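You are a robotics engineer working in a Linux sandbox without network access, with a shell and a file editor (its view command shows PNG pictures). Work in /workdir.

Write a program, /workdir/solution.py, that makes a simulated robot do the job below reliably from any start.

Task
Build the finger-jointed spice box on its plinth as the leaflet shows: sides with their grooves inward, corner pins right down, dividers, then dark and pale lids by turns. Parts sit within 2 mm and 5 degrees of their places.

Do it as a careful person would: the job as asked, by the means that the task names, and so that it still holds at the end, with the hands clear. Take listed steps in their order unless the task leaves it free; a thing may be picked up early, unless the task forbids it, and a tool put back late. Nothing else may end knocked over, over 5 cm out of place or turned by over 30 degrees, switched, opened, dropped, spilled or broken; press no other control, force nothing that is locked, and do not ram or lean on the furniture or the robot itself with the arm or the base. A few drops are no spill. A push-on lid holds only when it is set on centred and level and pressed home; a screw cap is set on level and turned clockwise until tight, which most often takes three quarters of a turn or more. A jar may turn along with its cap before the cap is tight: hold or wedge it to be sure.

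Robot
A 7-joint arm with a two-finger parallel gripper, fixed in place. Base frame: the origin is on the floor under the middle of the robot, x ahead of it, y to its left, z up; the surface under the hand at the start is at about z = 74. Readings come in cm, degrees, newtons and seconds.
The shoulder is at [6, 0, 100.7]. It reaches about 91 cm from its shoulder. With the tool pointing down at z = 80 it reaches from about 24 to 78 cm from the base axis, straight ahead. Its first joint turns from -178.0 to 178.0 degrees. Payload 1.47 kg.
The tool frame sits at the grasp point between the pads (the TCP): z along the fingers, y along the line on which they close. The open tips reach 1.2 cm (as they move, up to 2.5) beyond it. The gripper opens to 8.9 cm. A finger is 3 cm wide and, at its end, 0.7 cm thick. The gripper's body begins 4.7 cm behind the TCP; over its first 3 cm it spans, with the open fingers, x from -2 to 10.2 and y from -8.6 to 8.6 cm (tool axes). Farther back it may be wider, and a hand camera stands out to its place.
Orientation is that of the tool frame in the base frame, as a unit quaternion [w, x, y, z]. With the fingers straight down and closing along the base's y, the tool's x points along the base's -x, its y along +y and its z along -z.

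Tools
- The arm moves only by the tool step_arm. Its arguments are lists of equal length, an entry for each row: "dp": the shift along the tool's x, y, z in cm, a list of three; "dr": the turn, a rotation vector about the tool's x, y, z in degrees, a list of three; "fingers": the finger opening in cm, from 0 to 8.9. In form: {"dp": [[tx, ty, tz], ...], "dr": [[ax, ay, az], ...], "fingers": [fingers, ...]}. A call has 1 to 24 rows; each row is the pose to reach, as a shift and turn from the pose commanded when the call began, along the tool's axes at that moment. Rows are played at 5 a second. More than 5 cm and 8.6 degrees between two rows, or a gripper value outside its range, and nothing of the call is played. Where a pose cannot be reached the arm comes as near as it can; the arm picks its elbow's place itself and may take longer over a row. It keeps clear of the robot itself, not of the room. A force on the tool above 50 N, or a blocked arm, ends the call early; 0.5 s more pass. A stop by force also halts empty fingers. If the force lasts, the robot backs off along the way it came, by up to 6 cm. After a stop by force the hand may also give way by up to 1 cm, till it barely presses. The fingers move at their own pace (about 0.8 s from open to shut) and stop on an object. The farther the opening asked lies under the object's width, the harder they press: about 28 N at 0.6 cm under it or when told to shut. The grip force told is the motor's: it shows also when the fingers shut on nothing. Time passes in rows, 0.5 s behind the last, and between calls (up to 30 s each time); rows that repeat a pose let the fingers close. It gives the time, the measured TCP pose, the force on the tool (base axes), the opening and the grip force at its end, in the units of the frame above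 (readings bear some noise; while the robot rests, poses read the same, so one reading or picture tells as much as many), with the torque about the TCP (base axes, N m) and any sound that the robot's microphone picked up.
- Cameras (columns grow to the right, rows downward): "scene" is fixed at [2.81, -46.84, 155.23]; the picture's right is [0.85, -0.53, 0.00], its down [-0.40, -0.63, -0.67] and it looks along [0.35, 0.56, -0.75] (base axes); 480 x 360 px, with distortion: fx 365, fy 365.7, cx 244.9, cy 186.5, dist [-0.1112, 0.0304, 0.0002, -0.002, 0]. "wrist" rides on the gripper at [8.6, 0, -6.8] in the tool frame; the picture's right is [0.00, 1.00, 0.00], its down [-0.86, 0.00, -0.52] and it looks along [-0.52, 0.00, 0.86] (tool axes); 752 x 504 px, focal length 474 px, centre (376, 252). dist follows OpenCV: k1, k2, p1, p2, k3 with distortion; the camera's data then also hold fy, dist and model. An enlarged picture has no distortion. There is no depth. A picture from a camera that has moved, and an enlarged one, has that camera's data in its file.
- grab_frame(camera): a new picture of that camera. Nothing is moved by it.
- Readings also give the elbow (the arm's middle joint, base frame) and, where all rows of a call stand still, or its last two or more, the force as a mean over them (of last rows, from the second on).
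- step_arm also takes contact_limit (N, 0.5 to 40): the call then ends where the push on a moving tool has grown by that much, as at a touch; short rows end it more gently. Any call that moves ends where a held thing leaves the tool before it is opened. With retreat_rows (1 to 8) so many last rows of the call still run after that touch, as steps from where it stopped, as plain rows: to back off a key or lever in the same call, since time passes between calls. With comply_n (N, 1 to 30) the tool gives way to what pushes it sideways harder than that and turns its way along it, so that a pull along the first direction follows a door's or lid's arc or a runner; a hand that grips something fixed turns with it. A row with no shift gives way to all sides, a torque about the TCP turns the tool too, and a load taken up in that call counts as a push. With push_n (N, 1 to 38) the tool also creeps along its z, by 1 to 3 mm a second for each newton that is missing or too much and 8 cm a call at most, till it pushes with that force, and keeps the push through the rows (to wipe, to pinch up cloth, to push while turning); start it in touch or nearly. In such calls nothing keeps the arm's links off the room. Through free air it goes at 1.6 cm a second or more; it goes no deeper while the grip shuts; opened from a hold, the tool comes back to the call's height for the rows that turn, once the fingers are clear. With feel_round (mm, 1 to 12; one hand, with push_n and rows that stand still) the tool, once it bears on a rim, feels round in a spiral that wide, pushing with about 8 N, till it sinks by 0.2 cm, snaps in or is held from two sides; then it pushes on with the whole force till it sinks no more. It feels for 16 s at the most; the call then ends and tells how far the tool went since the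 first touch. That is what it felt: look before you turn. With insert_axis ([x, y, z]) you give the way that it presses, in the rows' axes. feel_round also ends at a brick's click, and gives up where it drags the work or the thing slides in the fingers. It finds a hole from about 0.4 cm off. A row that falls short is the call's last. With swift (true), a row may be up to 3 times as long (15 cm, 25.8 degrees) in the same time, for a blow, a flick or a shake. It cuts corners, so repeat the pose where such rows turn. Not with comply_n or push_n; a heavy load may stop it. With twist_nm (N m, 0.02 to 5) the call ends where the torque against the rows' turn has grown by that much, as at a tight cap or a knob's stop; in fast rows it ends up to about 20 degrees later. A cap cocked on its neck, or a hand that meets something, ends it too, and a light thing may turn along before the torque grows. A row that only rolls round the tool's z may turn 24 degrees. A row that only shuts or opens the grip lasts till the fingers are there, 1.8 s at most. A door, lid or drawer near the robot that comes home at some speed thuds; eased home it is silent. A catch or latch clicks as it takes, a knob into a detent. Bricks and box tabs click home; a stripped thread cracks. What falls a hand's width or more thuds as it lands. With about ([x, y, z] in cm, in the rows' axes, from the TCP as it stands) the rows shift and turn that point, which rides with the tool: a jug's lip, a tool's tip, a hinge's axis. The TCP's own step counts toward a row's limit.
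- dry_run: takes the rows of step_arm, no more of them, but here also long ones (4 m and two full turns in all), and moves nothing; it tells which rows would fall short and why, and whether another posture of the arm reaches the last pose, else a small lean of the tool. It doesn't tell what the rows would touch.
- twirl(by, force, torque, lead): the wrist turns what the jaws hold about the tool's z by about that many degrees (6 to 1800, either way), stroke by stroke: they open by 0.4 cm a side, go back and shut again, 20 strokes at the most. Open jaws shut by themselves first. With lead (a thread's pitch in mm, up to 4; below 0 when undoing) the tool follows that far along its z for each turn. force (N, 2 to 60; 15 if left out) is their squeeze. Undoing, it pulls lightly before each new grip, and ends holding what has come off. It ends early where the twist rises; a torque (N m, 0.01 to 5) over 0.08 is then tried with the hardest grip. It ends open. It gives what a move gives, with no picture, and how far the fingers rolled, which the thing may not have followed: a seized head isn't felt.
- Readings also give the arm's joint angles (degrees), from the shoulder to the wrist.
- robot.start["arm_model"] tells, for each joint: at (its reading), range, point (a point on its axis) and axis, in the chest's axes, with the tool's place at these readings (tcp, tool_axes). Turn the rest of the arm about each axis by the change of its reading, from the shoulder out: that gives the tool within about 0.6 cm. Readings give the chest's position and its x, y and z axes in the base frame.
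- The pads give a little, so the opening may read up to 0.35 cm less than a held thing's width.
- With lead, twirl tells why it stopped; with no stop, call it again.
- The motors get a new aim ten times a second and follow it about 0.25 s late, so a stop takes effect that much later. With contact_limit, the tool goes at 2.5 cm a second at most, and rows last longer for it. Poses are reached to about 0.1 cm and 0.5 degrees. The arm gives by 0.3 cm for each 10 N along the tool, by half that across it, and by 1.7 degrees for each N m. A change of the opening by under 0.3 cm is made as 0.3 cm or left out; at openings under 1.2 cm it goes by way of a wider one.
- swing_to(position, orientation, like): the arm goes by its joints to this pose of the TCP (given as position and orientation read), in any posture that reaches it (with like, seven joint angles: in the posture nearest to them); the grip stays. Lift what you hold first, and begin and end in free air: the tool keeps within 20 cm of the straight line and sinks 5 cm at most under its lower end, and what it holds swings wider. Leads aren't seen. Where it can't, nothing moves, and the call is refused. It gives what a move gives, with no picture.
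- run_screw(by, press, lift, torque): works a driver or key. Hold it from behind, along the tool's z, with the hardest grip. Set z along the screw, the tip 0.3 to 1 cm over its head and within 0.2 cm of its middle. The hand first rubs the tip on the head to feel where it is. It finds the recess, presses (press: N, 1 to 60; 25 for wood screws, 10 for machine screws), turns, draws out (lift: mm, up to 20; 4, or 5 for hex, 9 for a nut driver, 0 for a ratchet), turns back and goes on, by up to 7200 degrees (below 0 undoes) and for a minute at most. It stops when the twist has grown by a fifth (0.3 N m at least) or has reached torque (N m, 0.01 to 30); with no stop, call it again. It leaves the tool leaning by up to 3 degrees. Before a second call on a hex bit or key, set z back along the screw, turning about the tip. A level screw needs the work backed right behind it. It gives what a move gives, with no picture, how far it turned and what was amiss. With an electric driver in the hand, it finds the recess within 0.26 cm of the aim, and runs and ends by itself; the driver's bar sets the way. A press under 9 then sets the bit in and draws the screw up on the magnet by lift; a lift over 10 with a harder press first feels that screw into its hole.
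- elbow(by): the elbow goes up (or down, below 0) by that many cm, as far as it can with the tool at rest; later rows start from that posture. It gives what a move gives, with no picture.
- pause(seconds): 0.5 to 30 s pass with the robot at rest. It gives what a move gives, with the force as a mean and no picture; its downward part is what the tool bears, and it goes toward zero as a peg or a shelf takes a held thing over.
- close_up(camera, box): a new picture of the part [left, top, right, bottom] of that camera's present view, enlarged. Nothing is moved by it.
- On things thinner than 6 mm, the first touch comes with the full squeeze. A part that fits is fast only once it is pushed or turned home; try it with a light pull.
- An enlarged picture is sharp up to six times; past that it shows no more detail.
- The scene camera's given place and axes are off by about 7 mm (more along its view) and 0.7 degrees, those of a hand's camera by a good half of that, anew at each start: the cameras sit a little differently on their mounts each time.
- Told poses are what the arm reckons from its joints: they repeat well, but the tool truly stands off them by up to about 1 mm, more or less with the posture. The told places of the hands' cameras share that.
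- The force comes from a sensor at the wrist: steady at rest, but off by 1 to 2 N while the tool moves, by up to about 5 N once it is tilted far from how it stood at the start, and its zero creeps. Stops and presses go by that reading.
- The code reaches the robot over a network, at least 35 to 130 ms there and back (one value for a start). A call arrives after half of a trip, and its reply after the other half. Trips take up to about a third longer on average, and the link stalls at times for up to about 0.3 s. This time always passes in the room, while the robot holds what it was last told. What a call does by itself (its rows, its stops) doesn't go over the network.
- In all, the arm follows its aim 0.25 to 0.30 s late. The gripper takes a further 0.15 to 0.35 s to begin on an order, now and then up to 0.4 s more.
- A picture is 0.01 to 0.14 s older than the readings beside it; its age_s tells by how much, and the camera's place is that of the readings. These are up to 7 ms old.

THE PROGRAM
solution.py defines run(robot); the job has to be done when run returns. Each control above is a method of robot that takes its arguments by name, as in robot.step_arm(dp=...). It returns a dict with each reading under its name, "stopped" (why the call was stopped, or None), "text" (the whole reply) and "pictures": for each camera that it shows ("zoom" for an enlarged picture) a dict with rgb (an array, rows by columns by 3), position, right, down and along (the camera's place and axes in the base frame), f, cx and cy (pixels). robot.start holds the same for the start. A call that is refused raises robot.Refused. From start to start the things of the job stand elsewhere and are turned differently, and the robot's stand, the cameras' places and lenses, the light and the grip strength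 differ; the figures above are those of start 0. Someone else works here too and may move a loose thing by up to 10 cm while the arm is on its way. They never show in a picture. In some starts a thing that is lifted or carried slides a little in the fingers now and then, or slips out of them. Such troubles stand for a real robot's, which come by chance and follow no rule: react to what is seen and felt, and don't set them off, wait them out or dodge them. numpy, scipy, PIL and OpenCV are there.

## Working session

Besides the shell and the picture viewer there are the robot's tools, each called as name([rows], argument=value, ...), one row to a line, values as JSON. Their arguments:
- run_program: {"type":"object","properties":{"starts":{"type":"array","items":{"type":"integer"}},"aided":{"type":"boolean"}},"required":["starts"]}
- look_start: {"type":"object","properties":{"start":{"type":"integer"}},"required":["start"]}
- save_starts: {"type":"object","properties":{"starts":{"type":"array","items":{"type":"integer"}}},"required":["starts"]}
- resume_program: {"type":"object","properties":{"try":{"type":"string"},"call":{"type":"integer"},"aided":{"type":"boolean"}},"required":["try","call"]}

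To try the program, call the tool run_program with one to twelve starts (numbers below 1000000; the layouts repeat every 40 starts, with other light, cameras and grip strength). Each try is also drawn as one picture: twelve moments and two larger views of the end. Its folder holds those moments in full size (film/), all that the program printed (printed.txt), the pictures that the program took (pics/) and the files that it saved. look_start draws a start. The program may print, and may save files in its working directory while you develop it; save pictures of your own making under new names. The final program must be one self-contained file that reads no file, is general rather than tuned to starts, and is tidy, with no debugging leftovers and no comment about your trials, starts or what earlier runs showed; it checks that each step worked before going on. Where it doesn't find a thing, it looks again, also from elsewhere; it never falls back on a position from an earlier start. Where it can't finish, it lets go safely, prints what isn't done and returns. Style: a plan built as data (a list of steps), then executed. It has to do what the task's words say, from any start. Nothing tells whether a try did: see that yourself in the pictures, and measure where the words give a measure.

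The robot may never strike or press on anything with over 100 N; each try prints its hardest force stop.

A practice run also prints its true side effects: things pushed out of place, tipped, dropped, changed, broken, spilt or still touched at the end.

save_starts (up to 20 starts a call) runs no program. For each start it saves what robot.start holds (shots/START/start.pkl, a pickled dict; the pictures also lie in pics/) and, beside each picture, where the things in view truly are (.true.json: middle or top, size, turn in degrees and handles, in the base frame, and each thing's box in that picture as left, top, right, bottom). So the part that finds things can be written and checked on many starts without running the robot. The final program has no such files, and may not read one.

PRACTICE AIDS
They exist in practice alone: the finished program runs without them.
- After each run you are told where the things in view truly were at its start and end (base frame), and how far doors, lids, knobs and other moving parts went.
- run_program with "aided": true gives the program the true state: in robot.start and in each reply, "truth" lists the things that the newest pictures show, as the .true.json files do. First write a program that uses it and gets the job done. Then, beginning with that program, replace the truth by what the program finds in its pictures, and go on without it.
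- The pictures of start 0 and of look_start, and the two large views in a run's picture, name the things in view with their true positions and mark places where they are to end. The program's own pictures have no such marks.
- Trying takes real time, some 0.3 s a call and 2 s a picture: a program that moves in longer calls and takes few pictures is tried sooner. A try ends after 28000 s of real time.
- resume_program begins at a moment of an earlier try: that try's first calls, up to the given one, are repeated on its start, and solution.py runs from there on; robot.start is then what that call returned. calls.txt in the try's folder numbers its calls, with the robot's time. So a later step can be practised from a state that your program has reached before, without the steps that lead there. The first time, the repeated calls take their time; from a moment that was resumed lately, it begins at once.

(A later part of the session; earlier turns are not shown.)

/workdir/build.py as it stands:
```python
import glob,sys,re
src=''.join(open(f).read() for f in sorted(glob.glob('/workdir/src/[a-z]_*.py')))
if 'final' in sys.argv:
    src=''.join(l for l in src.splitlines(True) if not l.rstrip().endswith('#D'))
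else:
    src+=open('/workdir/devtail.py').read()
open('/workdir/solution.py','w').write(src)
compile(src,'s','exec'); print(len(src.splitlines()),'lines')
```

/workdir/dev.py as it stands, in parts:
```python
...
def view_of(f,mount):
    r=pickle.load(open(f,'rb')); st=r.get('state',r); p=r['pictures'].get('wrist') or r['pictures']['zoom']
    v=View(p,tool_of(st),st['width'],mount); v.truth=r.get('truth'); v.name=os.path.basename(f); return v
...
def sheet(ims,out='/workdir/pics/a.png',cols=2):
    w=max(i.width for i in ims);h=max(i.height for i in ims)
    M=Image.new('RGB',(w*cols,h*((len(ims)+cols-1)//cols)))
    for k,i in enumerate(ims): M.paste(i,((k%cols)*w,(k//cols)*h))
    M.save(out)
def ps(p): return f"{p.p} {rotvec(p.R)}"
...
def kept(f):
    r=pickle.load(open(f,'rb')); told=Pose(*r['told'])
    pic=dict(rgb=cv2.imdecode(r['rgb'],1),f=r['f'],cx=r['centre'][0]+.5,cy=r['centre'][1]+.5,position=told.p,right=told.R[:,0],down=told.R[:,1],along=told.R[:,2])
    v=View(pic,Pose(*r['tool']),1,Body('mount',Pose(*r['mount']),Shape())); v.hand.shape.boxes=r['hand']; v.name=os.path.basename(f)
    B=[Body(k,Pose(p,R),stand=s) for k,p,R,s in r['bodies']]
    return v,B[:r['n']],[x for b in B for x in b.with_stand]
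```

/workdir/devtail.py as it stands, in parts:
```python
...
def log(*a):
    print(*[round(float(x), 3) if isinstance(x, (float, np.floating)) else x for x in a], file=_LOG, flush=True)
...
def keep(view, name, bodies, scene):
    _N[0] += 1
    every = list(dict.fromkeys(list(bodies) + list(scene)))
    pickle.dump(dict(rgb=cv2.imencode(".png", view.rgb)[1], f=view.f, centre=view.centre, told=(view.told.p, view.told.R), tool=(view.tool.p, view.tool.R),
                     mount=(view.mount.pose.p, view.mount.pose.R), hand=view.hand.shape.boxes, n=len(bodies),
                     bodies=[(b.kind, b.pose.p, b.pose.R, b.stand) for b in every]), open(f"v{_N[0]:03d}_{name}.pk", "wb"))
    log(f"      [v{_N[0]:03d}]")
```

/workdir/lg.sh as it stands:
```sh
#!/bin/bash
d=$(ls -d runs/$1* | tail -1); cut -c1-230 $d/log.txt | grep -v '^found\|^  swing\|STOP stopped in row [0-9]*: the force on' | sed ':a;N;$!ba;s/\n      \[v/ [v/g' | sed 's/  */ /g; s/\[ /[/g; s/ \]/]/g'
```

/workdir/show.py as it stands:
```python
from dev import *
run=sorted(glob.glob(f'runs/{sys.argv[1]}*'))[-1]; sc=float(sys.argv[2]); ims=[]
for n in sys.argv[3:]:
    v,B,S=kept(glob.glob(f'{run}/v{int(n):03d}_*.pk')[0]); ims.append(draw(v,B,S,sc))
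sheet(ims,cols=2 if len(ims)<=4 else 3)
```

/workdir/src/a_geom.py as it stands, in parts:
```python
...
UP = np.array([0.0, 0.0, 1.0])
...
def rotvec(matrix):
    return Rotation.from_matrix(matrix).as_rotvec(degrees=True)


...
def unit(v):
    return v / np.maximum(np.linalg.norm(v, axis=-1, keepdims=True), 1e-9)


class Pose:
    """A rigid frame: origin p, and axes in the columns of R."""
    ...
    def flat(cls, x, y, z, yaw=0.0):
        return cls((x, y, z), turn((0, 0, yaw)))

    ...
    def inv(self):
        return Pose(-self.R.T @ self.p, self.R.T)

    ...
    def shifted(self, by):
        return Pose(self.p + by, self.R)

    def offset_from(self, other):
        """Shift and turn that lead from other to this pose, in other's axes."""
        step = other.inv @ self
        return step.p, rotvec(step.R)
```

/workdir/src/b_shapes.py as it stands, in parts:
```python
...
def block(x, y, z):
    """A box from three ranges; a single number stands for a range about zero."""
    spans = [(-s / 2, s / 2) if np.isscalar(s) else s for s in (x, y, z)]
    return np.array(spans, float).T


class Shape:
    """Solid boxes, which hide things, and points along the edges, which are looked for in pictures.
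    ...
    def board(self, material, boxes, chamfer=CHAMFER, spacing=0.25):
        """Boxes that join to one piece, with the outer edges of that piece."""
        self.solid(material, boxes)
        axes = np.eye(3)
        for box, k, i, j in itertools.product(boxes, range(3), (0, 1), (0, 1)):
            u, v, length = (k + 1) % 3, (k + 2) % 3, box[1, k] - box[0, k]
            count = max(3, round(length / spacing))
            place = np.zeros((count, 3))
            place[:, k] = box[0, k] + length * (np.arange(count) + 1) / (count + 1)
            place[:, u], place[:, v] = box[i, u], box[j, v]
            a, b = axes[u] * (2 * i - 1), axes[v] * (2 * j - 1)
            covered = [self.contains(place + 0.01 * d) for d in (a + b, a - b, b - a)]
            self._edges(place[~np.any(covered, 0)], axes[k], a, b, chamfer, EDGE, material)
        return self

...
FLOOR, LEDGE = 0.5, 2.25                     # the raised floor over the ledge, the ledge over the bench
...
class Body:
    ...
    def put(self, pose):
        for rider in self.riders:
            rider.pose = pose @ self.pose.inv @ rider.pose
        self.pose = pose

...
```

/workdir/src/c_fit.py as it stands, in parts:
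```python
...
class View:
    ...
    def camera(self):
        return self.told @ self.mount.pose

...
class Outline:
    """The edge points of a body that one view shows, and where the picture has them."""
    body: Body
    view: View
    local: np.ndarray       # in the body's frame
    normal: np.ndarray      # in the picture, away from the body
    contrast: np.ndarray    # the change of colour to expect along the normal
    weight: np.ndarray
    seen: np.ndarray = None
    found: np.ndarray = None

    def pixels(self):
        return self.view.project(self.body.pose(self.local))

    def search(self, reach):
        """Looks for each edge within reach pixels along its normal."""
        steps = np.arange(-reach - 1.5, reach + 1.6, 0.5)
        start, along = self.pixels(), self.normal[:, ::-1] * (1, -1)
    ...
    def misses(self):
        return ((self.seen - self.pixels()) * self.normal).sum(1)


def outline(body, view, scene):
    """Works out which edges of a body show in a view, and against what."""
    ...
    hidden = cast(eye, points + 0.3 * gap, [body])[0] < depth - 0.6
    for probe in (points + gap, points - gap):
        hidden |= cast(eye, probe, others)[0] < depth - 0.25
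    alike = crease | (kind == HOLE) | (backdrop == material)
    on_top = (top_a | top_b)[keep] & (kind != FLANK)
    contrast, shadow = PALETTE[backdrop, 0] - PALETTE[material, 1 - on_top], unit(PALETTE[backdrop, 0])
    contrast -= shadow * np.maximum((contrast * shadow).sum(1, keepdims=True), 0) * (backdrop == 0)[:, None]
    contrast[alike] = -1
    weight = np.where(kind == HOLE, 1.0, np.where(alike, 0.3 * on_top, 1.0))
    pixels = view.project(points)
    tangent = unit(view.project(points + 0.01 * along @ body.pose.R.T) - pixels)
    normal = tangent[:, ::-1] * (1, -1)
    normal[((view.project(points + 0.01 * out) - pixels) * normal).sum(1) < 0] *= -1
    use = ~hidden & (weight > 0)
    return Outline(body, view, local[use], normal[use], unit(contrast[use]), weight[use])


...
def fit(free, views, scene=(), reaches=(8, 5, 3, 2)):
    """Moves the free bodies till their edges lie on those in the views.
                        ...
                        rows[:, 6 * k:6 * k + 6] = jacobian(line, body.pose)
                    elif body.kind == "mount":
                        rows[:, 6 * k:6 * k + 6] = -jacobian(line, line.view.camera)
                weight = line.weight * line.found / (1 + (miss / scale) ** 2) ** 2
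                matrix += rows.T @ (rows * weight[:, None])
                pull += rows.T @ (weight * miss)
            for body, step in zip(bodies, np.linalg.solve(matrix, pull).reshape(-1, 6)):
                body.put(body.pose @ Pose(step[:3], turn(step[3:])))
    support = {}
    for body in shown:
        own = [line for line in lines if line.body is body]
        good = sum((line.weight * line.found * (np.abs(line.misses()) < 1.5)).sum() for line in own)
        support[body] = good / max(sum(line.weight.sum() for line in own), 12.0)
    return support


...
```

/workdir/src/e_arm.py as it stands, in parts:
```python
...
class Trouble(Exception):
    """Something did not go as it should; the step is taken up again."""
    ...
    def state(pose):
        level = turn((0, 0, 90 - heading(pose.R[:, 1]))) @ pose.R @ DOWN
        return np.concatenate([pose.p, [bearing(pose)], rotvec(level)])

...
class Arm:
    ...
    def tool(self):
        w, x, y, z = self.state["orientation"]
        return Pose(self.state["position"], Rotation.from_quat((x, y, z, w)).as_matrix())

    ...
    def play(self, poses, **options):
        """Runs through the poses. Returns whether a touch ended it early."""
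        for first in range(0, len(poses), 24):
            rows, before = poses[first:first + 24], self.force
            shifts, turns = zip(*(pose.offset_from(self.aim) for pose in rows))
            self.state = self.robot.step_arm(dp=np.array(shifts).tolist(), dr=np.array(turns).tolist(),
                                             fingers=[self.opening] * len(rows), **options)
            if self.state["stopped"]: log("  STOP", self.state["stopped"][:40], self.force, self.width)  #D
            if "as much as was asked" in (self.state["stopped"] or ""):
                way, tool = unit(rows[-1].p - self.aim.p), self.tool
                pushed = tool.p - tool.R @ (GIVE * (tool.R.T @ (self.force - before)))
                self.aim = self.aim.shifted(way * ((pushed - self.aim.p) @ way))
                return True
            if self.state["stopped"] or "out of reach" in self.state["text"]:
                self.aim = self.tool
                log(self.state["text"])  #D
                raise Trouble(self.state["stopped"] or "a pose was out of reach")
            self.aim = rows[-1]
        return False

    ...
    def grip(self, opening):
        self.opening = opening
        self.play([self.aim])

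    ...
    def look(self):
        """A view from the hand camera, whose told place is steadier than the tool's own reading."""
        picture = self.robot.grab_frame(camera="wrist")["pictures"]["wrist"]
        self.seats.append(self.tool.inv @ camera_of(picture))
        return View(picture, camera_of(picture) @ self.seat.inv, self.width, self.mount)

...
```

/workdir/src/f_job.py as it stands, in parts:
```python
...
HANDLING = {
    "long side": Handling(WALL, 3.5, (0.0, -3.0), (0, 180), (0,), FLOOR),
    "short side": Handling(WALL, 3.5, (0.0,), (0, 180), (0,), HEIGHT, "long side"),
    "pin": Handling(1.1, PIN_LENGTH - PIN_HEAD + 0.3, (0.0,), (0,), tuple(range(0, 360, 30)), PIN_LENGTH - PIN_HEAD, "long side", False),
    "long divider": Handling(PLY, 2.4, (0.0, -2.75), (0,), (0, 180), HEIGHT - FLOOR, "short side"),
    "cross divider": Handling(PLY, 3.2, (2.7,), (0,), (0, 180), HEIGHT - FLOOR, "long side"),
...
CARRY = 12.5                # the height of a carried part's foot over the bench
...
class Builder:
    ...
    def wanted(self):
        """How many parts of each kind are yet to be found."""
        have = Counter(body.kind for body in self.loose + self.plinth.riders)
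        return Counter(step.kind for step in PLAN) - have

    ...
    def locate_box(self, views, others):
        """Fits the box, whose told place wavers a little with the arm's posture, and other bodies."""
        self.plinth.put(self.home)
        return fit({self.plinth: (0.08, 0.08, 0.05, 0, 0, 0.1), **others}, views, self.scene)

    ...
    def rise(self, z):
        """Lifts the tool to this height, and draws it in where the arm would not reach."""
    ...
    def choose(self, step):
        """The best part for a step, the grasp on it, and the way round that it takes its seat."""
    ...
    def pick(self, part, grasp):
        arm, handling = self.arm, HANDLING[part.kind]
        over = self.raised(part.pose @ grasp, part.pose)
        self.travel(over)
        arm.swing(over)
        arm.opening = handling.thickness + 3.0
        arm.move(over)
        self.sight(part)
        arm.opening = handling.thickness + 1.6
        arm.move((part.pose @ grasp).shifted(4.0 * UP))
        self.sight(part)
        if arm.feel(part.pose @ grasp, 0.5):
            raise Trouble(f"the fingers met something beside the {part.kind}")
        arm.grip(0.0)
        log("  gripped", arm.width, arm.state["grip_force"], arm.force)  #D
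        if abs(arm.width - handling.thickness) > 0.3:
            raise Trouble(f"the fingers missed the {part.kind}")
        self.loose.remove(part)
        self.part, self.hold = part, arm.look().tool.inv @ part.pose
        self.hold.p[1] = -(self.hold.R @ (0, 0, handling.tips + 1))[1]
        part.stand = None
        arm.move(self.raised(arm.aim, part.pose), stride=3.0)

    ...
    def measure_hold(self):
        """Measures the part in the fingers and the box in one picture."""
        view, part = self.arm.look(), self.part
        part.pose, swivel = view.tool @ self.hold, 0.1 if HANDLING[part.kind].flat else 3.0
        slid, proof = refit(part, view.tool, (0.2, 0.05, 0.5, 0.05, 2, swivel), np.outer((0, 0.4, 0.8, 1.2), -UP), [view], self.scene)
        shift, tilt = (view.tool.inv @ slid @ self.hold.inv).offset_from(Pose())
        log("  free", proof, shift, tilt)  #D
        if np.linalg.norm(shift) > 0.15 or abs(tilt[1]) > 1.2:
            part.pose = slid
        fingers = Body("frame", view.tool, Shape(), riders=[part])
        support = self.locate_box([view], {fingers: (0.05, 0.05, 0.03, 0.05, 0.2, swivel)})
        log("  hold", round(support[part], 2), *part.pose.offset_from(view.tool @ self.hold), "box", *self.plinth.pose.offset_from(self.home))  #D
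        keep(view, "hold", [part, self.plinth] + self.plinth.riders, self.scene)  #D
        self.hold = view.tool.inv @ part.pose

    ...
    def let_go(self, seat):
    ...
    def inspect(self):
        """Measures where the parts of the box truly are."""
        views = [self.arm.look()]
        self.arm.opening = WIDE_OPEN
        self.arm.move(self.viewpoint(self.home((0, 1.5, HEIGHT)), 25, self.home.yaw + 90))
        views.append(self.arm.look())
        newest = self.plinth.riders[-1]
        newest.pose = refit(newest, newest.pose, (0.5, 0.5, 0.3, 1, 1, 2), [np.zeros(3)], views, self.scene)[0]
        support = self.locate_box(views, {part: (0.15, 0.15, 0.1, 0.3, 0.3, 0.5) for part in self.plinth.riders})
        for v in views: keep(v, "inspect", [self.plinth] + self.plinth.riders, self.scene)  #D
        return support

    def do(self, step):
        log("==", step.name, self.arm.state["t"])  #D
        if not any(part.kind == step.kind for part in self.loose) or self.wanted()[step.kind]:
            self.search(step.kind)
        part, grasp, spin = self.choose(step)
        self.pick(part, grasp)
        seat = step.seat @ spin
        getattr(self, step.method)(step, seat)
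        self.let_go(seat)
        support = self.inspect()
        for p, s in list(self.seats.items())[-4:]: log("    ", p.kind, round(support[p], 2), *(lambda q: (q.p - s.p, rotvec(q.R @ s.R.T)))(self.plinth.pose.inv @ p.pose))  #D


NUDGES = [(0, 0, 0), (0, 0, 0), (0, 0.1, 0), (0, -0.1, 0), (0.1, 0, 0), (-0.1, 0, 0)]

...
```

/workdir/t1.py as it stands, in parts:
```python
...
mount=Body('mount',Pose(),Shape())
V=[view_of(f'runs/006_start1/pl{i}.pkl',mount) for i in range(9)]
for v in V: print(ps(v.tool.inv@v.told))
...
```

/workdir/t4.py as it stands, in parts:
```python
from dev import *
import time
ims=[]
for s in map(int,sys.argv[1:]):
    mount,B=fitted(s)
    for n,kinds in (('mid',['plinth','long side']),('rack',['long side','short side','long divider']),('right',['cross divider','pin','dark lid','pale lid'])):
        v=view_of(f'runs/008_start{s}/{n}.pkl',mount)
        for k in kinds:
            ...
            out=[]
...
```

View /workdir/pics/a.png

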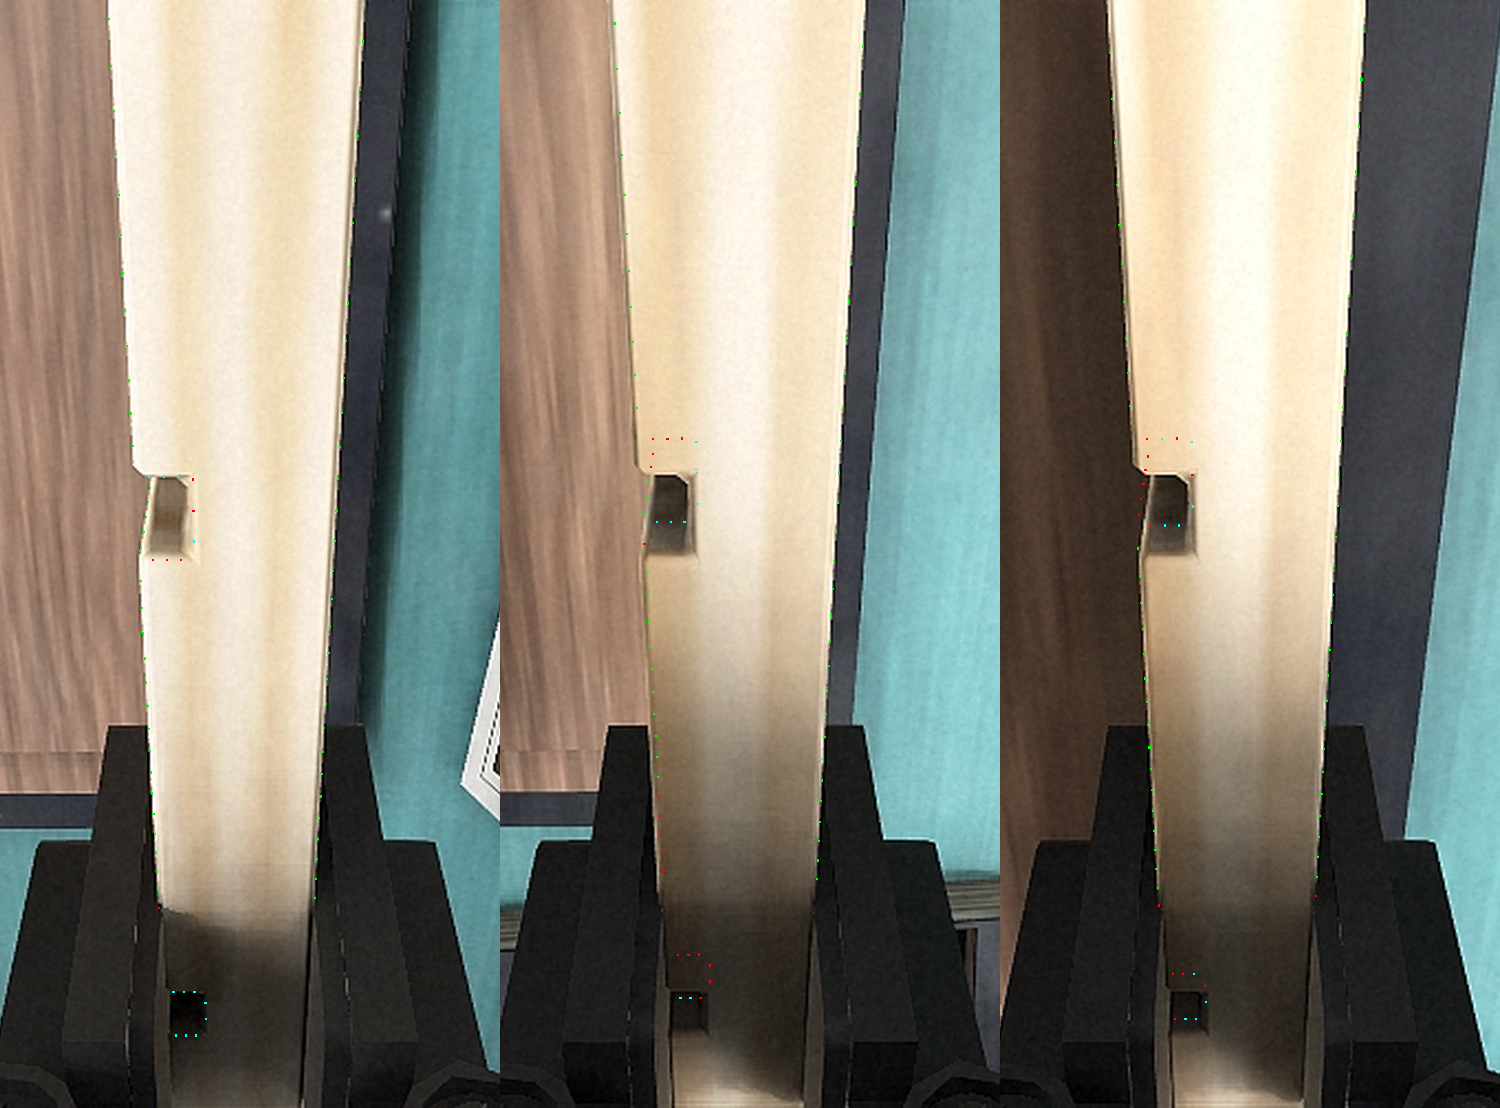

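```bash
cd /workdir && python3 - <<'E'
s=open('src/c_fit.py').read()
a=s.index('    support = {}\n')
s=s[:a]+'''    return {body: confirmed([line for line in lines if line.body is body]) for body in shown}


def confirmed(lines):
    """The share of a body's edges that were found in place; edges along it and across it count alike."""
    if not lines:
        return 0.0
    weight = np.concatenate([line.weight for line in lines])
    lengthwise = np.concatenate([line.lengthwise for line in lines])
    good = weight * np.concatenate([line.found & (np.abs(line.misses()) < 1.5) for line in lines])
    groups = [(good[group].sum(), weight[group].sum()) for group in (lengthwise, ~lengthwise)]
    return sum(g / max(w, 5.0) for g, w in groups) / max(sum(min(w / 5.0, 1.0) for _, w in groups), 1.0)


def refit(part, frame, freedom, starts, views, scene, reaches=(14, 8, 5, 3, 2)):
    """Fits a part that moves with frame, from several shifts of it. Returns the best support and pose."""
    results = []
    for shift in starts:
        copy = Body(part.kind, part.pose, stand=part.stand)
        carrier = Body("frame", frame, Shape(), riders=[copy])
        carrier.put(frame.shifted(shift))
        results.append((fit({carrier: freedom}, views, [b for b in scene if b is not part], reaches)[copy], copy.pose))
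    return max(results, key=lambda result: result[0])
'''
s=s.replace('''    weight: np.ndarray
''','''    weight: np.ndarray
    lengthwise: np.ndarray  # whether the edge runs along the body's x
''')
s=s.replace('unit(contrast[use]), weight[use])','unit(contrast[use]), weight[use], np.abs(along[use, 0]) > 0.99)')
s=s.replace('np.where(alike, 0.3 * on_top, 1.0))','np.where(alike, on_top * np.where(crease, 0.3, 0.8), 1.0))')
open('src/c_fit.py','w').write(s)

s=open('src/b_shapes.py').read()
s=s.replace('count = max(3, round','count = max(4, round')
open('src/b_shapes.py','w').write(s)

s=open('src/f_job.py').read()
a=s.index('        slid, proof = refit'); b=s.index('        log("  hold"')
s=s[:a]+'''        firm, loose = (0.04, 0.05, 0.04, 0.05, 0.2, swivel), (0.3, 0.05, 0.4, 0.05, 3, swivel)
        guesses = [refit(part, view.tool, freedom, np.outer(sags, -UP), [view], self.scene, reaches)
                   for freedom, sags, reaches in ((firm, [0.0], (6, 3, 2)), (firm, np.arange(0.2, 1.7, 0.1), (4, 2)),
                                                  (loose, (0.0, 0.4, 0.8, 1.2), (14, 8, 5, 3, 2)))]
        part.pose = guesses[np.argmax([proof - 0.1 * n for n, (proof, _) in enumerate(guesses)])][1]
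        log("  guesses", *[x for g in guesses for x in (round(g[0], 2), np.hstack((view.tool.inv @ g[1] @ self.hold.inv).offset_from(Pose()))[[0, 2, 4]])])  #D
        fingers = Body("frame", view.tool, Shape(), riders=[part])
        support = self.locate_box([view], {fingers: firm})
'''+s[b:]
s=s.replace('[np.zeros(3)], views, self.scene)[0]','[np.zeros(3)], views, self.scene)[1]')
s=s.replace('''        self.part, self.hold = part, arm.look().tool.inv @ part.pose
''','''        view = arm.look()
        self.part, self.hold = part, view.tool.inv @ part.pose
        keep(view, "gripped", [part], self.scene)  #D
''')
a=s.index('    def do(self, step):'); b=s.index('NUDGES =')
s=s[:a]+'''    def recover(self):
        """Gets clear after a trouble; a part that has left the fingers has to be found again."""
        arm = self.arm
        if self.part and arm.width < HANDLING[self.part.kind].thickness - 0.3:
            log("DROPPED", self.part.kind, arm.tool.p, "in box frame", self.home.inv(arm.tool.p))  #D
            self.part = None
        if not self.part:
            arm.grip(max(arm.opening, arm.width + 1.0))
        self.rise(self.bench + CARRY + 10)

    def attempt(self, step):
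        if not self.part:
            if self.wanted()[step.kind]:
                self.search(step.kind)
            part, grasp, self.spin = self.choose(step)
            self.pick(part, grasp)
        seat = step.seat @ self.spin
        getattr(self, step.method)(step, seat)
        self.let_go(seat)
        support = self.inspect()
        for p, s in list(self.seats.items())[-4 if len(self.seats) < 9 else -1:]: log("    ", p.kind, round(support[p], 2), *(lambda q: (q.p - s.p, rotvec(q.R @ s.R.T)))(self.plinth.pose.inv @ p.pose))  #D

    def do(self, step):
        log("==", step.name, self.arm.state["t"])  #D
        for _ in range(3):
            try:
                return self.attempt(step)
            except Trouble as trouble:
                print(f"{step.name}: {trouble}")
                log("TROUBLE", trouble)  #D
                self.recover()
        raise Trouble(step.name)


'''+s[b:]
open('src/f_job.py','w').write(s)
s=open('src/e_arm.py').read()
s=s.replace('''                log(self.state["text"])  #D
''','')
open('src/e_arm.py','w').write(s)
E
cat > t6.py <<'E'
from dev import *
for run,ns in (('011_start0',(3,9,10)),('009_start0',(3,4)),('010_start0',(9,10))):
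  for n in ns:
    v,B,S=kept(glob.glob(f'runs/{run}/v{n:03d}_*.pk')[0]); part=B[0]; part.pose=p0=v.tool@Pose((0,0,6.05),np.diag([1,-1,-1]))
    firm, loose = (0.04, 0.05, 0.04, 0.05, 0.2, .1), (0.3, 0.05, 0.4, 0.05, 3, .1)
    G=[refit(part, v.tool, freedom, np.outer(sags, -UP), [v], S, reaches) for freedom, sags, reaches in ((firm, [0.0], (6, 3, 2)), (firm, np.arange(0.2, 1.7, 0.1), (4, 2)),(loose, (0.0, 0.4, 0.8, 1.2), (14, 8, 5, 3, 2)))]
    print(run,n,*[x for g in G for x in (round(g[0],2),np.hstack(g[1].offset_from(p0))[[0,1,2,4]])])
E
python3 t6.py; python3 t4.py 2 30 2>&1 | tail -3; python3 build.py
```

```text
011_start0 3 0.96 [-0.036  0.04   0.056 -0.028] 0.42 [-0.002  0.011 -0.189 -0.005] 0.95 [-0.043  0.04   0.065  0.043]
011_start0 9 0.69 [-0.061  0.03  -0.011  0.088] 0.46 [ 0.003  0.01  -0.183 -0.029] 0.73 [-0.174  0.028  0.026  0.889]
011_start0 10 0.95 [-0.004  0.038  0.065 -0.119] 0.68 [ 0.016  0.013 -0.135 -0.152] 0.95 [ 0.007  0.038  0.072 -0.168]
009_start0 3 0.33 [ 0.017 -0.037 -0.011  0.038] 0.92 [-0.043  0.012 -0.58   0.005] 0.96 [-0.055  0.012 -0.596 -0.105]
009_start0 4 0.33 [ 0.015 -0.038 -0.012  0.036] 0.93 [-0.039  0.011 -0.582 -0.007] 0.96 [-0.048  0.012 -0.599 -0.15 ]
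010_start0 9 0.81 [-0.06   0.03  -0.01   0.055] 0.53 [ 0.018  0.012 -0.167 -0.107] 0.72 [-0.174  0.026 -0.005  0.74 ]
010_start0 10 0.94 [-0.003  0.04   0.053 -0.143] 0.63 [ 0.023  0.014 -0.149 -0.119] 0.97 [ 0.013  0.04   0.054 -0.266]
    t=time.time(); F=sightings(k,v,74,{'pin':4,'cross divider':3}.get(k,2))
                     ~~~~~~~~~^^^^^^^^^^^^^^^^^^^^^^^^^^^^^^^^^^^^^^^^^^^^^
TypeError: sightings() missing 1 required positional argument: 'count'
1121 lines
```

run_program(starts=[1])

```text
start 1: the program ran to its end; ended at 625 s after 363 calls; force stops 0; side effects: spice spine is still touched; picture: runs/012_start1/film.png
truly, at the start (base frame, cm): long finger-jointed side middle [42.5, 51.5, 77.4], turned 84.0 degrees; short finger-jointed side middle [31.2, 52.6, 77.4], turned 84.0 degrees; long finger-jointed side middle [48.2, 50.9, 77.4], turned 84.0 degrees; short finger-jointed side middle [36.9, 52.0, 77.4], turned 84.0 degrees; long divider middle [53.7, 50.4, 76.7], turned -96.0 degrees; cross divider middle [29.1, -4.9, 77.1], turned -91.0 degrees; cross divider middle [33.9, -4.9, 77.1], turned -91.0 degrees; cross divider middle [38.7, -5.0, 77.1], turned -91.0 degrees; brass corner pin middle [34.4, -16.5, 78.8], turned -91.0 degrees; brass corner pin middle [39.2, -16.6, 78.8], turned -91.0 degrees; brass corner pin middle [34.3, -21.3, 78.8], turned -91.0 degrees; brass corner pin middle [39.1, -21.4, 78.8], turned -91.0 degrees; walnut bay lid middle [68.6, 1.0, 75.6], turned -105.0 degrees; pine bay lid middle [52.5, -5.7, 75.6], turned -93.0 degrees; walnut bay lid middle [49.1, -26.1, 75.6], turned 138.0 degrees; pine bay lid middle [70.7, -17.0, 75.6], turned -118.0 degrees
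truly, at the end (base frame, cm): long finger-jointed side middle [52.7, 20.1, 79.3], turned 90.0 degrees; short finger-jointed side middle [46.8, 31.9, 79.3], turned -178.0 degrees; long finger-jointed side middle [40.4, 20.3, 79.3], turned -93.0 degrees; short finger-jointed side middle [46.9, 8.7, 79.3], turned 0.0 degrees; long divider middle [46.3, 19.7, 93.5], turned -90.0 degrees; cross divider middle [29.1, -4.9, 77.1], turned -91.0 degrees; cross divider middle [33.9, -4.9, 77.1], turned -91.0 degrees; cross divider middle [38.7, -5.0, 77.1], turned -91.0 degrees; brass corner pin middle [40.9, 31.8, 79.7], turned -34.0 degrees; brass corner pin middle [41.0, 8.6, 79.5], turned -56.0 degrees; brass corner pin middle [52.8, 8.7, 79.7], turned -56.0 degrees; brass corner pin middle [62.9, 33.2, 74.5], turned 27.0 degrees; walnut bay lid middle [68.6, 1.0, 75.6], turned -105.0 degrees; pine bay lid middle [52.5, -5.7, 75.6], turned -93.0 degrees; walnut bay lid middle [49.1, -26.1, 75.6], turned 138.0 degrees; pine bay lid middle [70.7, -17.0, 75.6], turned -118.0 degrees
corner pin 3: the pin does not go in
corner pin 4: the pin does not go in
long divider: the long divider does not go in
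long divider: the long divider does not go in
long divider: the long divider does not go in
not done: long divider
```

```bash
cd /workdir && sed -i "s/sightings(k,v,74,/sightings(k,v,74,[],/" t4.py; ./lg.sh 012 | grep -v ' sight\|gripped' | head -120
```

```text
calibrated [46.81 20.29 76.18] [0. -0. 90.06] [-0.24 0.28 0.56] [-0.13 -0.34 -0.35] dict_values([np.float64(0.9965277777777778)])
leaflet [10.69 -18.16 -2.18] [0. 0. 7.67]
== far long side 28.8
choice 0.5 [42.55 51.49 74.32] [0. 0. 6.05] [180. -0. 0.] bearings 210 247
 guesses 0.96 [0.02 0.01 -0.03] 0.72 [-0.01 0.25 0.05] 0.97 [0.02 0.01 -0.06]
 hold 0.96 [0.02 -0.01 -0.01] [0. 0.04 0.04] box [-0. 0.02 0.01] [-0. 0. 0.] [v004]
 guesses 0.95 [0. 0. 0.03] 0.8 [-0. 0.1 0.24] 0.95 [0. 0. 0.09]
 hold 0.95 [0.01 -0. -0.] [0. -0.05 0.] box [0.01 0.01 -0.] [0. -0. 0.02] [v005]
 lowered (0, 0, 0) 0.08 [-0.4 0.3 0.2] [0.15, 0.0, 0.04] aim-tool [-0.07 0. -0.03] [v006] [v007]
 long side 0.96 [0.01 -0.07 0.01] [0.39 -0.03 -0.11]
== near long side 76.7
choice 0.8 [48.27 50.94 74.34] [0. 0. 6.05] [180. -0. 0.] bearings 214 60
 guesses 0.64 [-0.01 -0.02 -0.01] 0.39 [0.01 0.18 0.02] 0.59 [-0.07 0.02 -1.2]
 hold 0.64 [-0.01 -0.01 0.03] [0. 0.02 0.03] box [-0.02 0.01 0.05] [-0. -0. -0.01] [v011]
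 guesses 0.93 [-0. 0. -0.03] 0.72 [0. 0.1 0.23] 0.96 [-0.02 0.02 0.1]
 hold 0.93 [-0.01 0. -0.] [0. 0.05 0.] box [0.02 -0.03 0.02] [-0. -0. -0.] [v012]
 lowered (0, 0, 0) 0.34 [-0.2 0.1 -1.] [-0.01, -0.03, 0.0] aim-tool [0.01 -0.03 0.]
 lowered (0, 0, 0) 0.04 [-0.1 0.1 0.2] [0.11, 0.01, 0.01] aim-tool [-0. -0.01 -0.03] [v013] [v014]
 long side 0.94 [0. -0.06 0.01] [0.21 -0.1 -0.07]
 long side 0.95 [0.13 -0.02 0.03] [-0.31 -0.03 -0.03]
== left short side 119.8
choice 4.1 [31.25 52.57 74.38] [0. 0. 6.05] [180. -0. 0.] bearings 200 322
 lined up [0. -0.13 0.03] [-0.1 0.01 0.02]
 guesses 0.85 [0.03 0.02 -0.14] 0.86 [-0. 0.18 0.03] 0.88 [0.04 0.02 -0.27]
 hold 0.87 [0.01 0.01 -0.02] [-0.02 0.21 -0.13] box [-0.01 -0. 0.05] [0. -0. 0.01] [v018]
 guesses 0.9 [-0. -0. -0.02] 0.84 [-0.03 0.14 0.16] 0.9 [0.01 -0. -0.12]
 hold 0.9 [-0. 0. 0.] [-0.01 0.03 -0.06] box [0.01 -0. 0.05] [0. -0. -0.] [v019]
 guesses 0.89 [-0. -0. -0.01] 0.82 [-0.04 0.15 0.19] 0.89 [-0. -0.01 -0.02]
 hold 0.88 [-0. 0. 0.01] [-0.01 0.01 -0.03] box [-0.01 -0.01 -0.02] [0. 0. -0.02] [v020]
 ledge True 0.09 [-0.2 0.3 0.6] aim-tool [-0.06 -0.01 -0.03]
 rest [-0.3 0.1 0.3] 0.088
 slid False [-0.2 0.8 0.] [0.02 0.01 0.09] [v021] [v022]
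 long side 0.96 [0.02 -0.07 0.02] [0.24 0.07 -0.19]
 long side 0.91 [0.08 -0.01 0.07] [-0.3 -0. 0.03]
 short side 1.0 [0.04 -0.1 0.02] [-0.04 0.82 0.12]
== right short side 166.4
choice 0.2 [36.9 52.03 74.35] [0. 0. 6.05] [180. -0. 0.] bearings 205 168
 lined up [0.06 0.03 0.03] [-0.01 0.08 0.06]
 guesses 0.92 [0.01 0. 0.01] 0.73 [-0.01 0.15 0.07] 0.92 [0.01 0.01 0.03]
 hold 0.91 [0.01 -0.01 -0.] [0.01 -0.02 0.08] box [-0.01 -0.02 -0.03] [-0. -0. -0.04] [v026]
 guesses 0.88 [0. -0. 0.] 0.75 [-0.02 0.15 0.02] 0.88 [0. -0. 0.01]
 hold 0.88 [0. -0. 0.] [0.01 0. 0.06] box [0. -0.04 -0.04] [-0. -0. -0.07] [v027]
 guesses 0.84 [0. 0. -0.] 0.66 [-0.03 0.17 0.1] 0.85 [0. 0. 0.01]
 hold 0.84 [0. -0. -0.] [-0. 0. -0.01] box [-0.04 -0.07 0.06] [-0. 0. 0.] [v028]
 ledge True 0.02 [-0.1 -0.1 0.7] aim-tool [-0. -0. -0.03]
 rest [-0.4 -0.1 0.5] 0.018
 slid False [-0.1 -0.3 0.] [0. 0.01 0.02] [v029] [v030]
 long side 0.98 [0.02 -0.1 0.01] [-0.19 0.05 -0.12]
 long side 0.97 [0.07 0.03 0.01] [-0.39 -0. 0.05]
 short side 1.0 [0.03 -0.05 0.02] [-0.05 0.71 0.2]
 short side 0.96 [-0.02 0. 0.07] [0.16 0.33 0.16]
== corner pin 1 208.4
choice 0.1 [34.41 -16.36 74.53] [0. 0. 9.75] [173.87 -46.59 0.] bearings 180 168
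 lined up [0.02 0.1 0.01] [0.02 0.1 0.01]
 guesses 0.5 [-0.04 -0.03 -0.14] 0.38 [-0.01 0.18 -0.01] 0.74 [-0.31 0.19 0.6]
 hold 0.76 [-0.21 0.06 -0.19] [-0.31 -0.52 -0.05] box [0.01 -0.1 0.01] [0. -0. -0.01] [v034]
 guesses 0.72 [0. -0. 0.04] 0.76 [-0.04 0.18 -0.15] 0.7 [-0.44 0.33 1.61]
 hold 0.7 [0.03 0.03 0.] [-0.03 -0.05 -0.66] box [-0. -0.12 0.02] [0. -0. -0.02] [v035]
 lowered (0, 0, 0) 0.34 [-0.5 -0.5 0.1] [0.0, -0.06, 0.0] aim-tool [-0.01 0.02 -0.01]
 lowered (0, 0, 0) 0.34 [-0.5 -0.3 0.3] [-0.03, -0.07, 0.0] aim-tool [-0.01 0.03 -0.02]
 lowered (0, 0.1, 0) 0.4 [-0.1 -1.1 0.6] [-0.03, -0.04, 0.0] aim-tool [-0.04 0.04 0.02]
 lowered (0, -0.1, 0) 0.36 [-0.4 -0.1 0.1] [-0.08, -0.03, 0.0] aim-tool [0.07 -0.02 0.]
 lowered (0.1, 0, 0) 0.49 [-0.3 -0.5 0.7] [-0.05, -0.05, 0.0] aim-tool [0.07 0.07 -0.03]
 lowered (-0.1, 0, 0) -0.16 [-0.6 -0.1 0.7] [-0.02, -0.07, 0.0] aim-tool [-0.02 0.01 -0.03] [v036] [v037]
 long side 0.98 [0.02 0.08 -0.04] [-0.5 0.15 -0.14]
 short side 0.99 [0.09 -0.03 0.04] [-0.12 0.15 -0.04]
 short side 1.0 [-0.08 0.03 0.04] [0.12 0.32 0.09]
 pin 0.8 [0.07 0.03 -0.22] [-0.03 0.15 0.02]
== corner pin 2 278.9
choice 0.0 [39.09 -21.23 74.53] [0. 0. 9.75] [173.87 -46.59 0.] bearings 183 176
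 lined up [0.02 -0.05 0.09] [0.02 -0.05 0.09]
 guesses 0.64 [-0.02 0.01 -0.15] 0.58 [-0.01 1.09 -0.06] 0.62 [-0.02 0.03 -0.26]
 hold 0.65 [-0.08 -0.02 -0.02] [0.11 0.2 -0.01] box [0.01 -0.14 -0.02] [0. -0. -0.03] [v041]
 guesses 0.52 [-0.01 -0.01 -0.01] 0.64 [-0.04 0.27 -0.08] 0.76 [-0.29 1.72 -6.99]
 hold 0.76 [-1.28 0.77 -1.64] [3.5 6.09 0.04] box [0.01 -0.14 -0.03] [0. 0. -0.03] [v042]
 lowered (0, 0, 0) -0.48 [1.4 0.3 0.7] [-0.02, -0.07, 0.0] aim-tool [-0.07 -0. -0.02] [v043] [v044]
 short side 0.99 [0.09 0.33 0.04] [-0.14 -0.01 0.21]
 short side 0.99 [-0.03 0.19 0.06] [0.15 0.36 0.19]
 pin 0.5 [0.03 0.36 -0.19] [-0.1 0.13 -0.07]
 pin 0.32 [-0.3 0.24 -0.39] [0.04 -0.2 -0.08]
== corner pin 3 322.2
choice 0.1 [39.23 -16.47 74.53] [0. 0. 9.75] [173.87 -46.59 0.] bearings 176 166
 lined up [-0.19 0.2 0.06] [-0.19 0.19 0.05]
 guesses 0.54 [-0.03 -0.01 -0.14] 0.45 [-0.02 0.19 -0.02] 0.79 [-0.25 1.59 -3.55]
 hold 0.79 [-0.77 0.37 -1.57] [1.75 3.09 0.45] box [0.03 -0.23 -0.01] [0. -0. 0.13] [v048]
 guesses 0.72 [0.01 0.02 0.02] 0.71 [-0.03 0.19 -0.03] 0.73 [-0.34 0.24 4.47]
 hold 0.71 [0.03 0.01 -0.02] [0.08 -0.06 -1.54] box [0.02 -0.24 -0.02] [0. -0. 0.14] [v049]
 lowered (0, 0, 0) 5.32 [0.3 -0.1 0.1] [0.01, -0.01, 0.01] aim-tool [-0.08 -0.04 0.]
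 lowered (0, 0, 0) 5.32 [0.1 0.3 0.6] [0.0, -0.03, 0.0] aim-tool [-0.03 0.03 -0.02]
 lowered (0, 0.1, 0) 5.32 [-0.1 0. 0.5] [-0.05, 0.02, 0.0] aim-tool [-0.01 0.01 -0.02]
 lowered (0, -0.1, 0) 5.32 [-0.3 0.3 0.7] [-0.04, 0.0, 0.0] aim-tool [0.03 0.07 -0.03]
 lowered (0.1, 0, 0) 5.35 [-0.3 0. 0.8] [-0.02, -0.02, 0.01] aim-tool [0.04 -0.01 -0.03]
 lowered (-0.1, 0, 0) 5.35 [-0.3 0.2 0.5] [-0.02, 0.0, 0.0] aim-tool [0.08 0.01 -0.02]
TROUBLE the pin does not go in
 lined up [-0.19 0.2 0.06] [-0.19 0.19 0.05]
 guesses 0.79 [-0.05 -0.02 -0.25] 0.65 [-0.04 0.5 -0.04] 0.87 [-0.05 0.62 -1.96]
 hold 0.78 [-0.13 0.03 0.02] [-0.04 0.4 3.26] box [0.01 -0.25 -0.01] [0. -0. 0.14] [v050]
 guesses 0.64 [0. 0. -0.] 0.8 [-0.04 0.18 -0.14] 0.74 [0.1 0.57 -1.85]
 hold 0.66 [-0.05 0.06 -0.18] [0.23 0.06 -2.24] box [0.01 -0.24 0.] [0. -0. 0.16] [v051]
 lowered (0, 0, 0) 5.14 [-0.2 0.1 0.6] [-0.02, 0.0, 0.0] aim-tool [0.03 0.01 -0.01]
 lowered (0, 0, 0) 5.14 [-0.3 0. 0.6] [-0.05, -0.02, -0.01] aim-tool [0.01 0.01 -0.02]
 lowered (0, 0.1, 0) 5.13 [-0.5 0.4 0.7] [-0.01, -0.03, 0.0] aim-tool [0.05 0.03 -0.03]
 lowered (0, -0.1, 0) 3.89 [-0.3 0.1 0.6] [-0.04, -0.01, 0.0] aim-tool [0.04 -0.04 -0.02]
 lowered (0.1, 0, 0) 3.9 [0.1 0. 0.8] [-0.04, -0.03, 0.0] aim-tool [0.07 -0.07 -0.03]
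 lowered (-0.1, 0, 0) -0.45 [0.2 0.2 -0.1] [-0.05, -0.01, 0.0] aim-tool [0.06 -0.01 -0.05] [v052] [v053]
 short side 0.61 [-0.05 0.42 0.04] [0.11 0.3 -0.54]
 pin 0.88 [0.06 0.38 -0.17] [0.06 0.14 0.03]
 pin 0.49 [-0.26 0.6 -0.37] [0.01 -0.19 0.01]
 pin 0.78 [0.07 0.06 0.81] [0.6 -0.24 0.05]
== corner pin 4 411.8
choice 0.1 [34.34 -21.16 74.53] [0. 0. 9.75] [173.87 -46.59 0.] bearings 187 169
 lined up [0.08 0.05 0.05] [0.08 0.03 0.05]
 guesses 0.82 [-0.04 -0.01 -0.21] 0.59 [-0.02 0.49 -0.05] 0.88 [-0.34 0.42 0.2]
 hold 0.83 [-0.08 0.05 -0.] [0.14 0.21 -0.27] box [-0.01 -0.32 0.03] [0. -0. -0.05] [v057]
 guesses 0.83 [-0.01 0.01 -0.03] 0.82 [-0.03 1.4 -0.04] 0.84 [-0.16 0.14 0.5]
 hold 0.85 [-0.01 0.01 -0.02] [0.03 0.04 -0.06] box [-0.02 -0.33 0.02] [0. -0. -0.05] [v058]
 lowered (0, 0, 0) 0.92 [0. 0. 0.7] [-0.01, -0.06, 0.0] aim-tool [-0.09 -0.01 -0.02]
 lowered (0, 0, 0) 0.91 [0. -0.1 0.7] [-0.01, -0.04, 0.0] aim-tool [-0.08 0.01 -0.02]
 lowered (0, 0.1, 0) 0.78 [-0.5 -0.2 0.9] [-0.05, -0.04, 0.01] aim-tool [-0.02 0.03 -0.03]
 lowered (0, -0.1, 0) 0.91 [0. 0.3 0.8] [-0.05, -0.07, 0.0] aim-tool [-0.08 0.01 -0.03]
```

```bash
cd /workdir && python3 show.py 012 1.1 34 35 42 30
```

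```text
(no output)
```

View /workdir/pics/a.png

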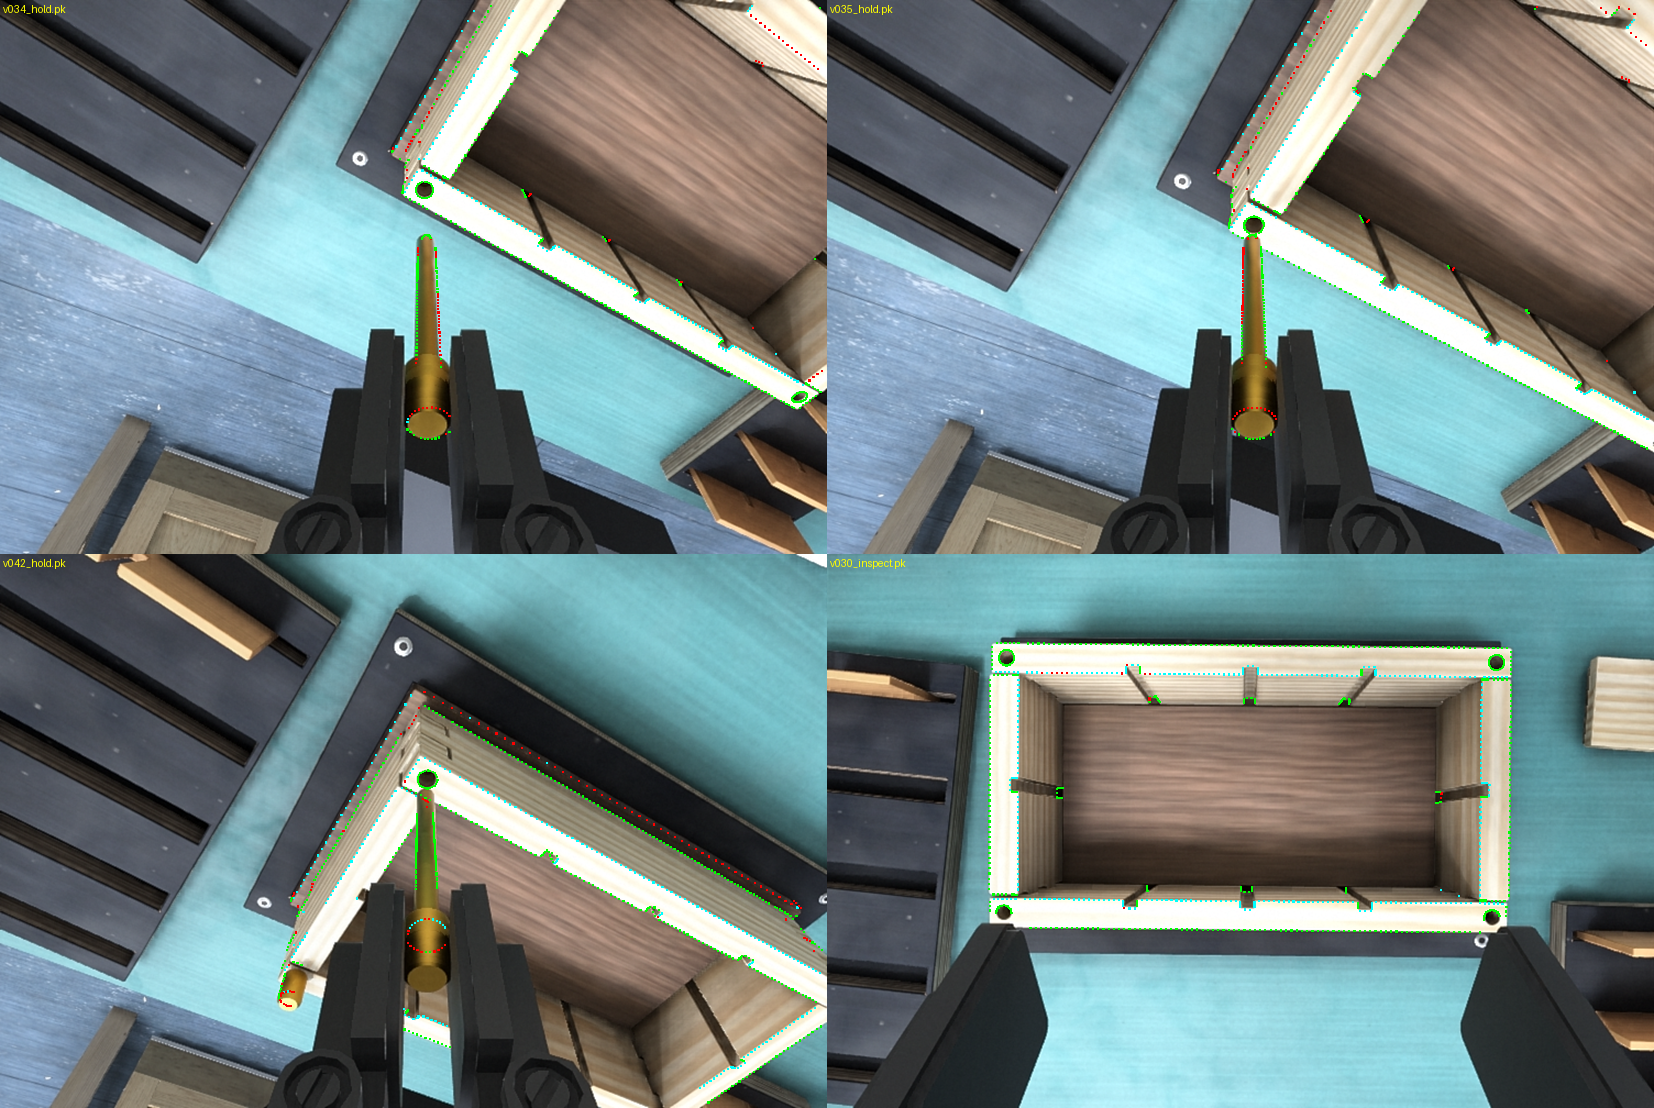

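```bash
cd /workdir && python3 - <<'E'
from dev import *
ims=[]
for n in (33,34,41,48,57):
    v,B,S=kept(glob.glob(f'runs/012_start1/v{n:03d}_*.pk')[0]); ims.append(Image.fromarray(v.rgb).crop((355,195,425,415)).resize((350,1100),Image.BICUBIC))
sheet(ims,cols=5)
# base plate size from the calibration pictures of an earlier run
mount=Body('mount',Pose(),Shape())
V=[view_of(f'runs/006_start1/pl{i}.pkl',mount) for i in range(9)]
pl=Body('plinth',Pose.flat(46.8,20.3,76.3,90))
fit({pl:(1,1,1,0,0,2),mount:(.3,.3,.3,.4,.4,.4)},V,reaches=(16,10,6,4,3,2,2)); print(ps(pl.pose),ps(mount.pose))
for top in (-1.0,-1.1,-1.2,-1.3,-1.4):
    base=Body('b',pl.pose,Shape().board('dark',[block(29.5,18.4,(-LEDGE,top))])); acc={}
    for v in V:
        l=outline(base,v,[pl][:0]); l.search(8); d=np.linalg.norm(base.pose(l.local)-v.camera.p,axis=1); m=l.misses()*d/v.f
        for p,mm,f,w in zip(l.local,m,l.found,l.weight):
            if f and w>.9: acc.setdefault(('end' if abs(p[0])>14.6 else 'long')+(' top' if p[2]>top-.3 else ' bottom'),[]).append(mm)
    print(top,[(k,len(a),float(np.median(a).round(3)),float(np.subtract(*np.percentile(a,[80,20])).round(3))) for k,a in sorted(acc.items())])
E
```

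```text
[46.81  20.288 76.218] [-0.    -0.    89.882] [-0.232  0.325  0.531] [-0.082 -0.379 -0.176]
-1.0 [('end bottom', 12, 0.45, 0.075), ('end top', 895, 0.247, 0.685), ('long bottom', 231, 0.307, 0.059), ('long top', 1325, 0.232, 0.148)]
-1.1 [('end bottom', 12, 0.446, 0.078), ('end top', 860, 0.311, 0.653), ('long bottom', 231, 0.307, 0.059), ('long top', 1309, 0.267, 0.184)]
-1.2 [('end bottom', 9, 0.439, 0.076), ('end top', 820, 0.371, 0.621), ('long bottom', 231, 0.307, 0.059), ('long top', 1266, 0.289, 0.218)]
-1.3 [('end bottom', 9, 0.433, 0.077), ('end top', 771, 0.435, 0.589), ('long bottom', 231, 0.307, 0.059), ('long top', 1224, 0.315, 0.246)]
-1.4 [('end bottom', 9, 0.426, 0.074), ('end top', 663, 0.478, 0.641), ('long bottom', 231, 0.307, 0.059), ('long top', 1160, 0.344, 0.251)]
```

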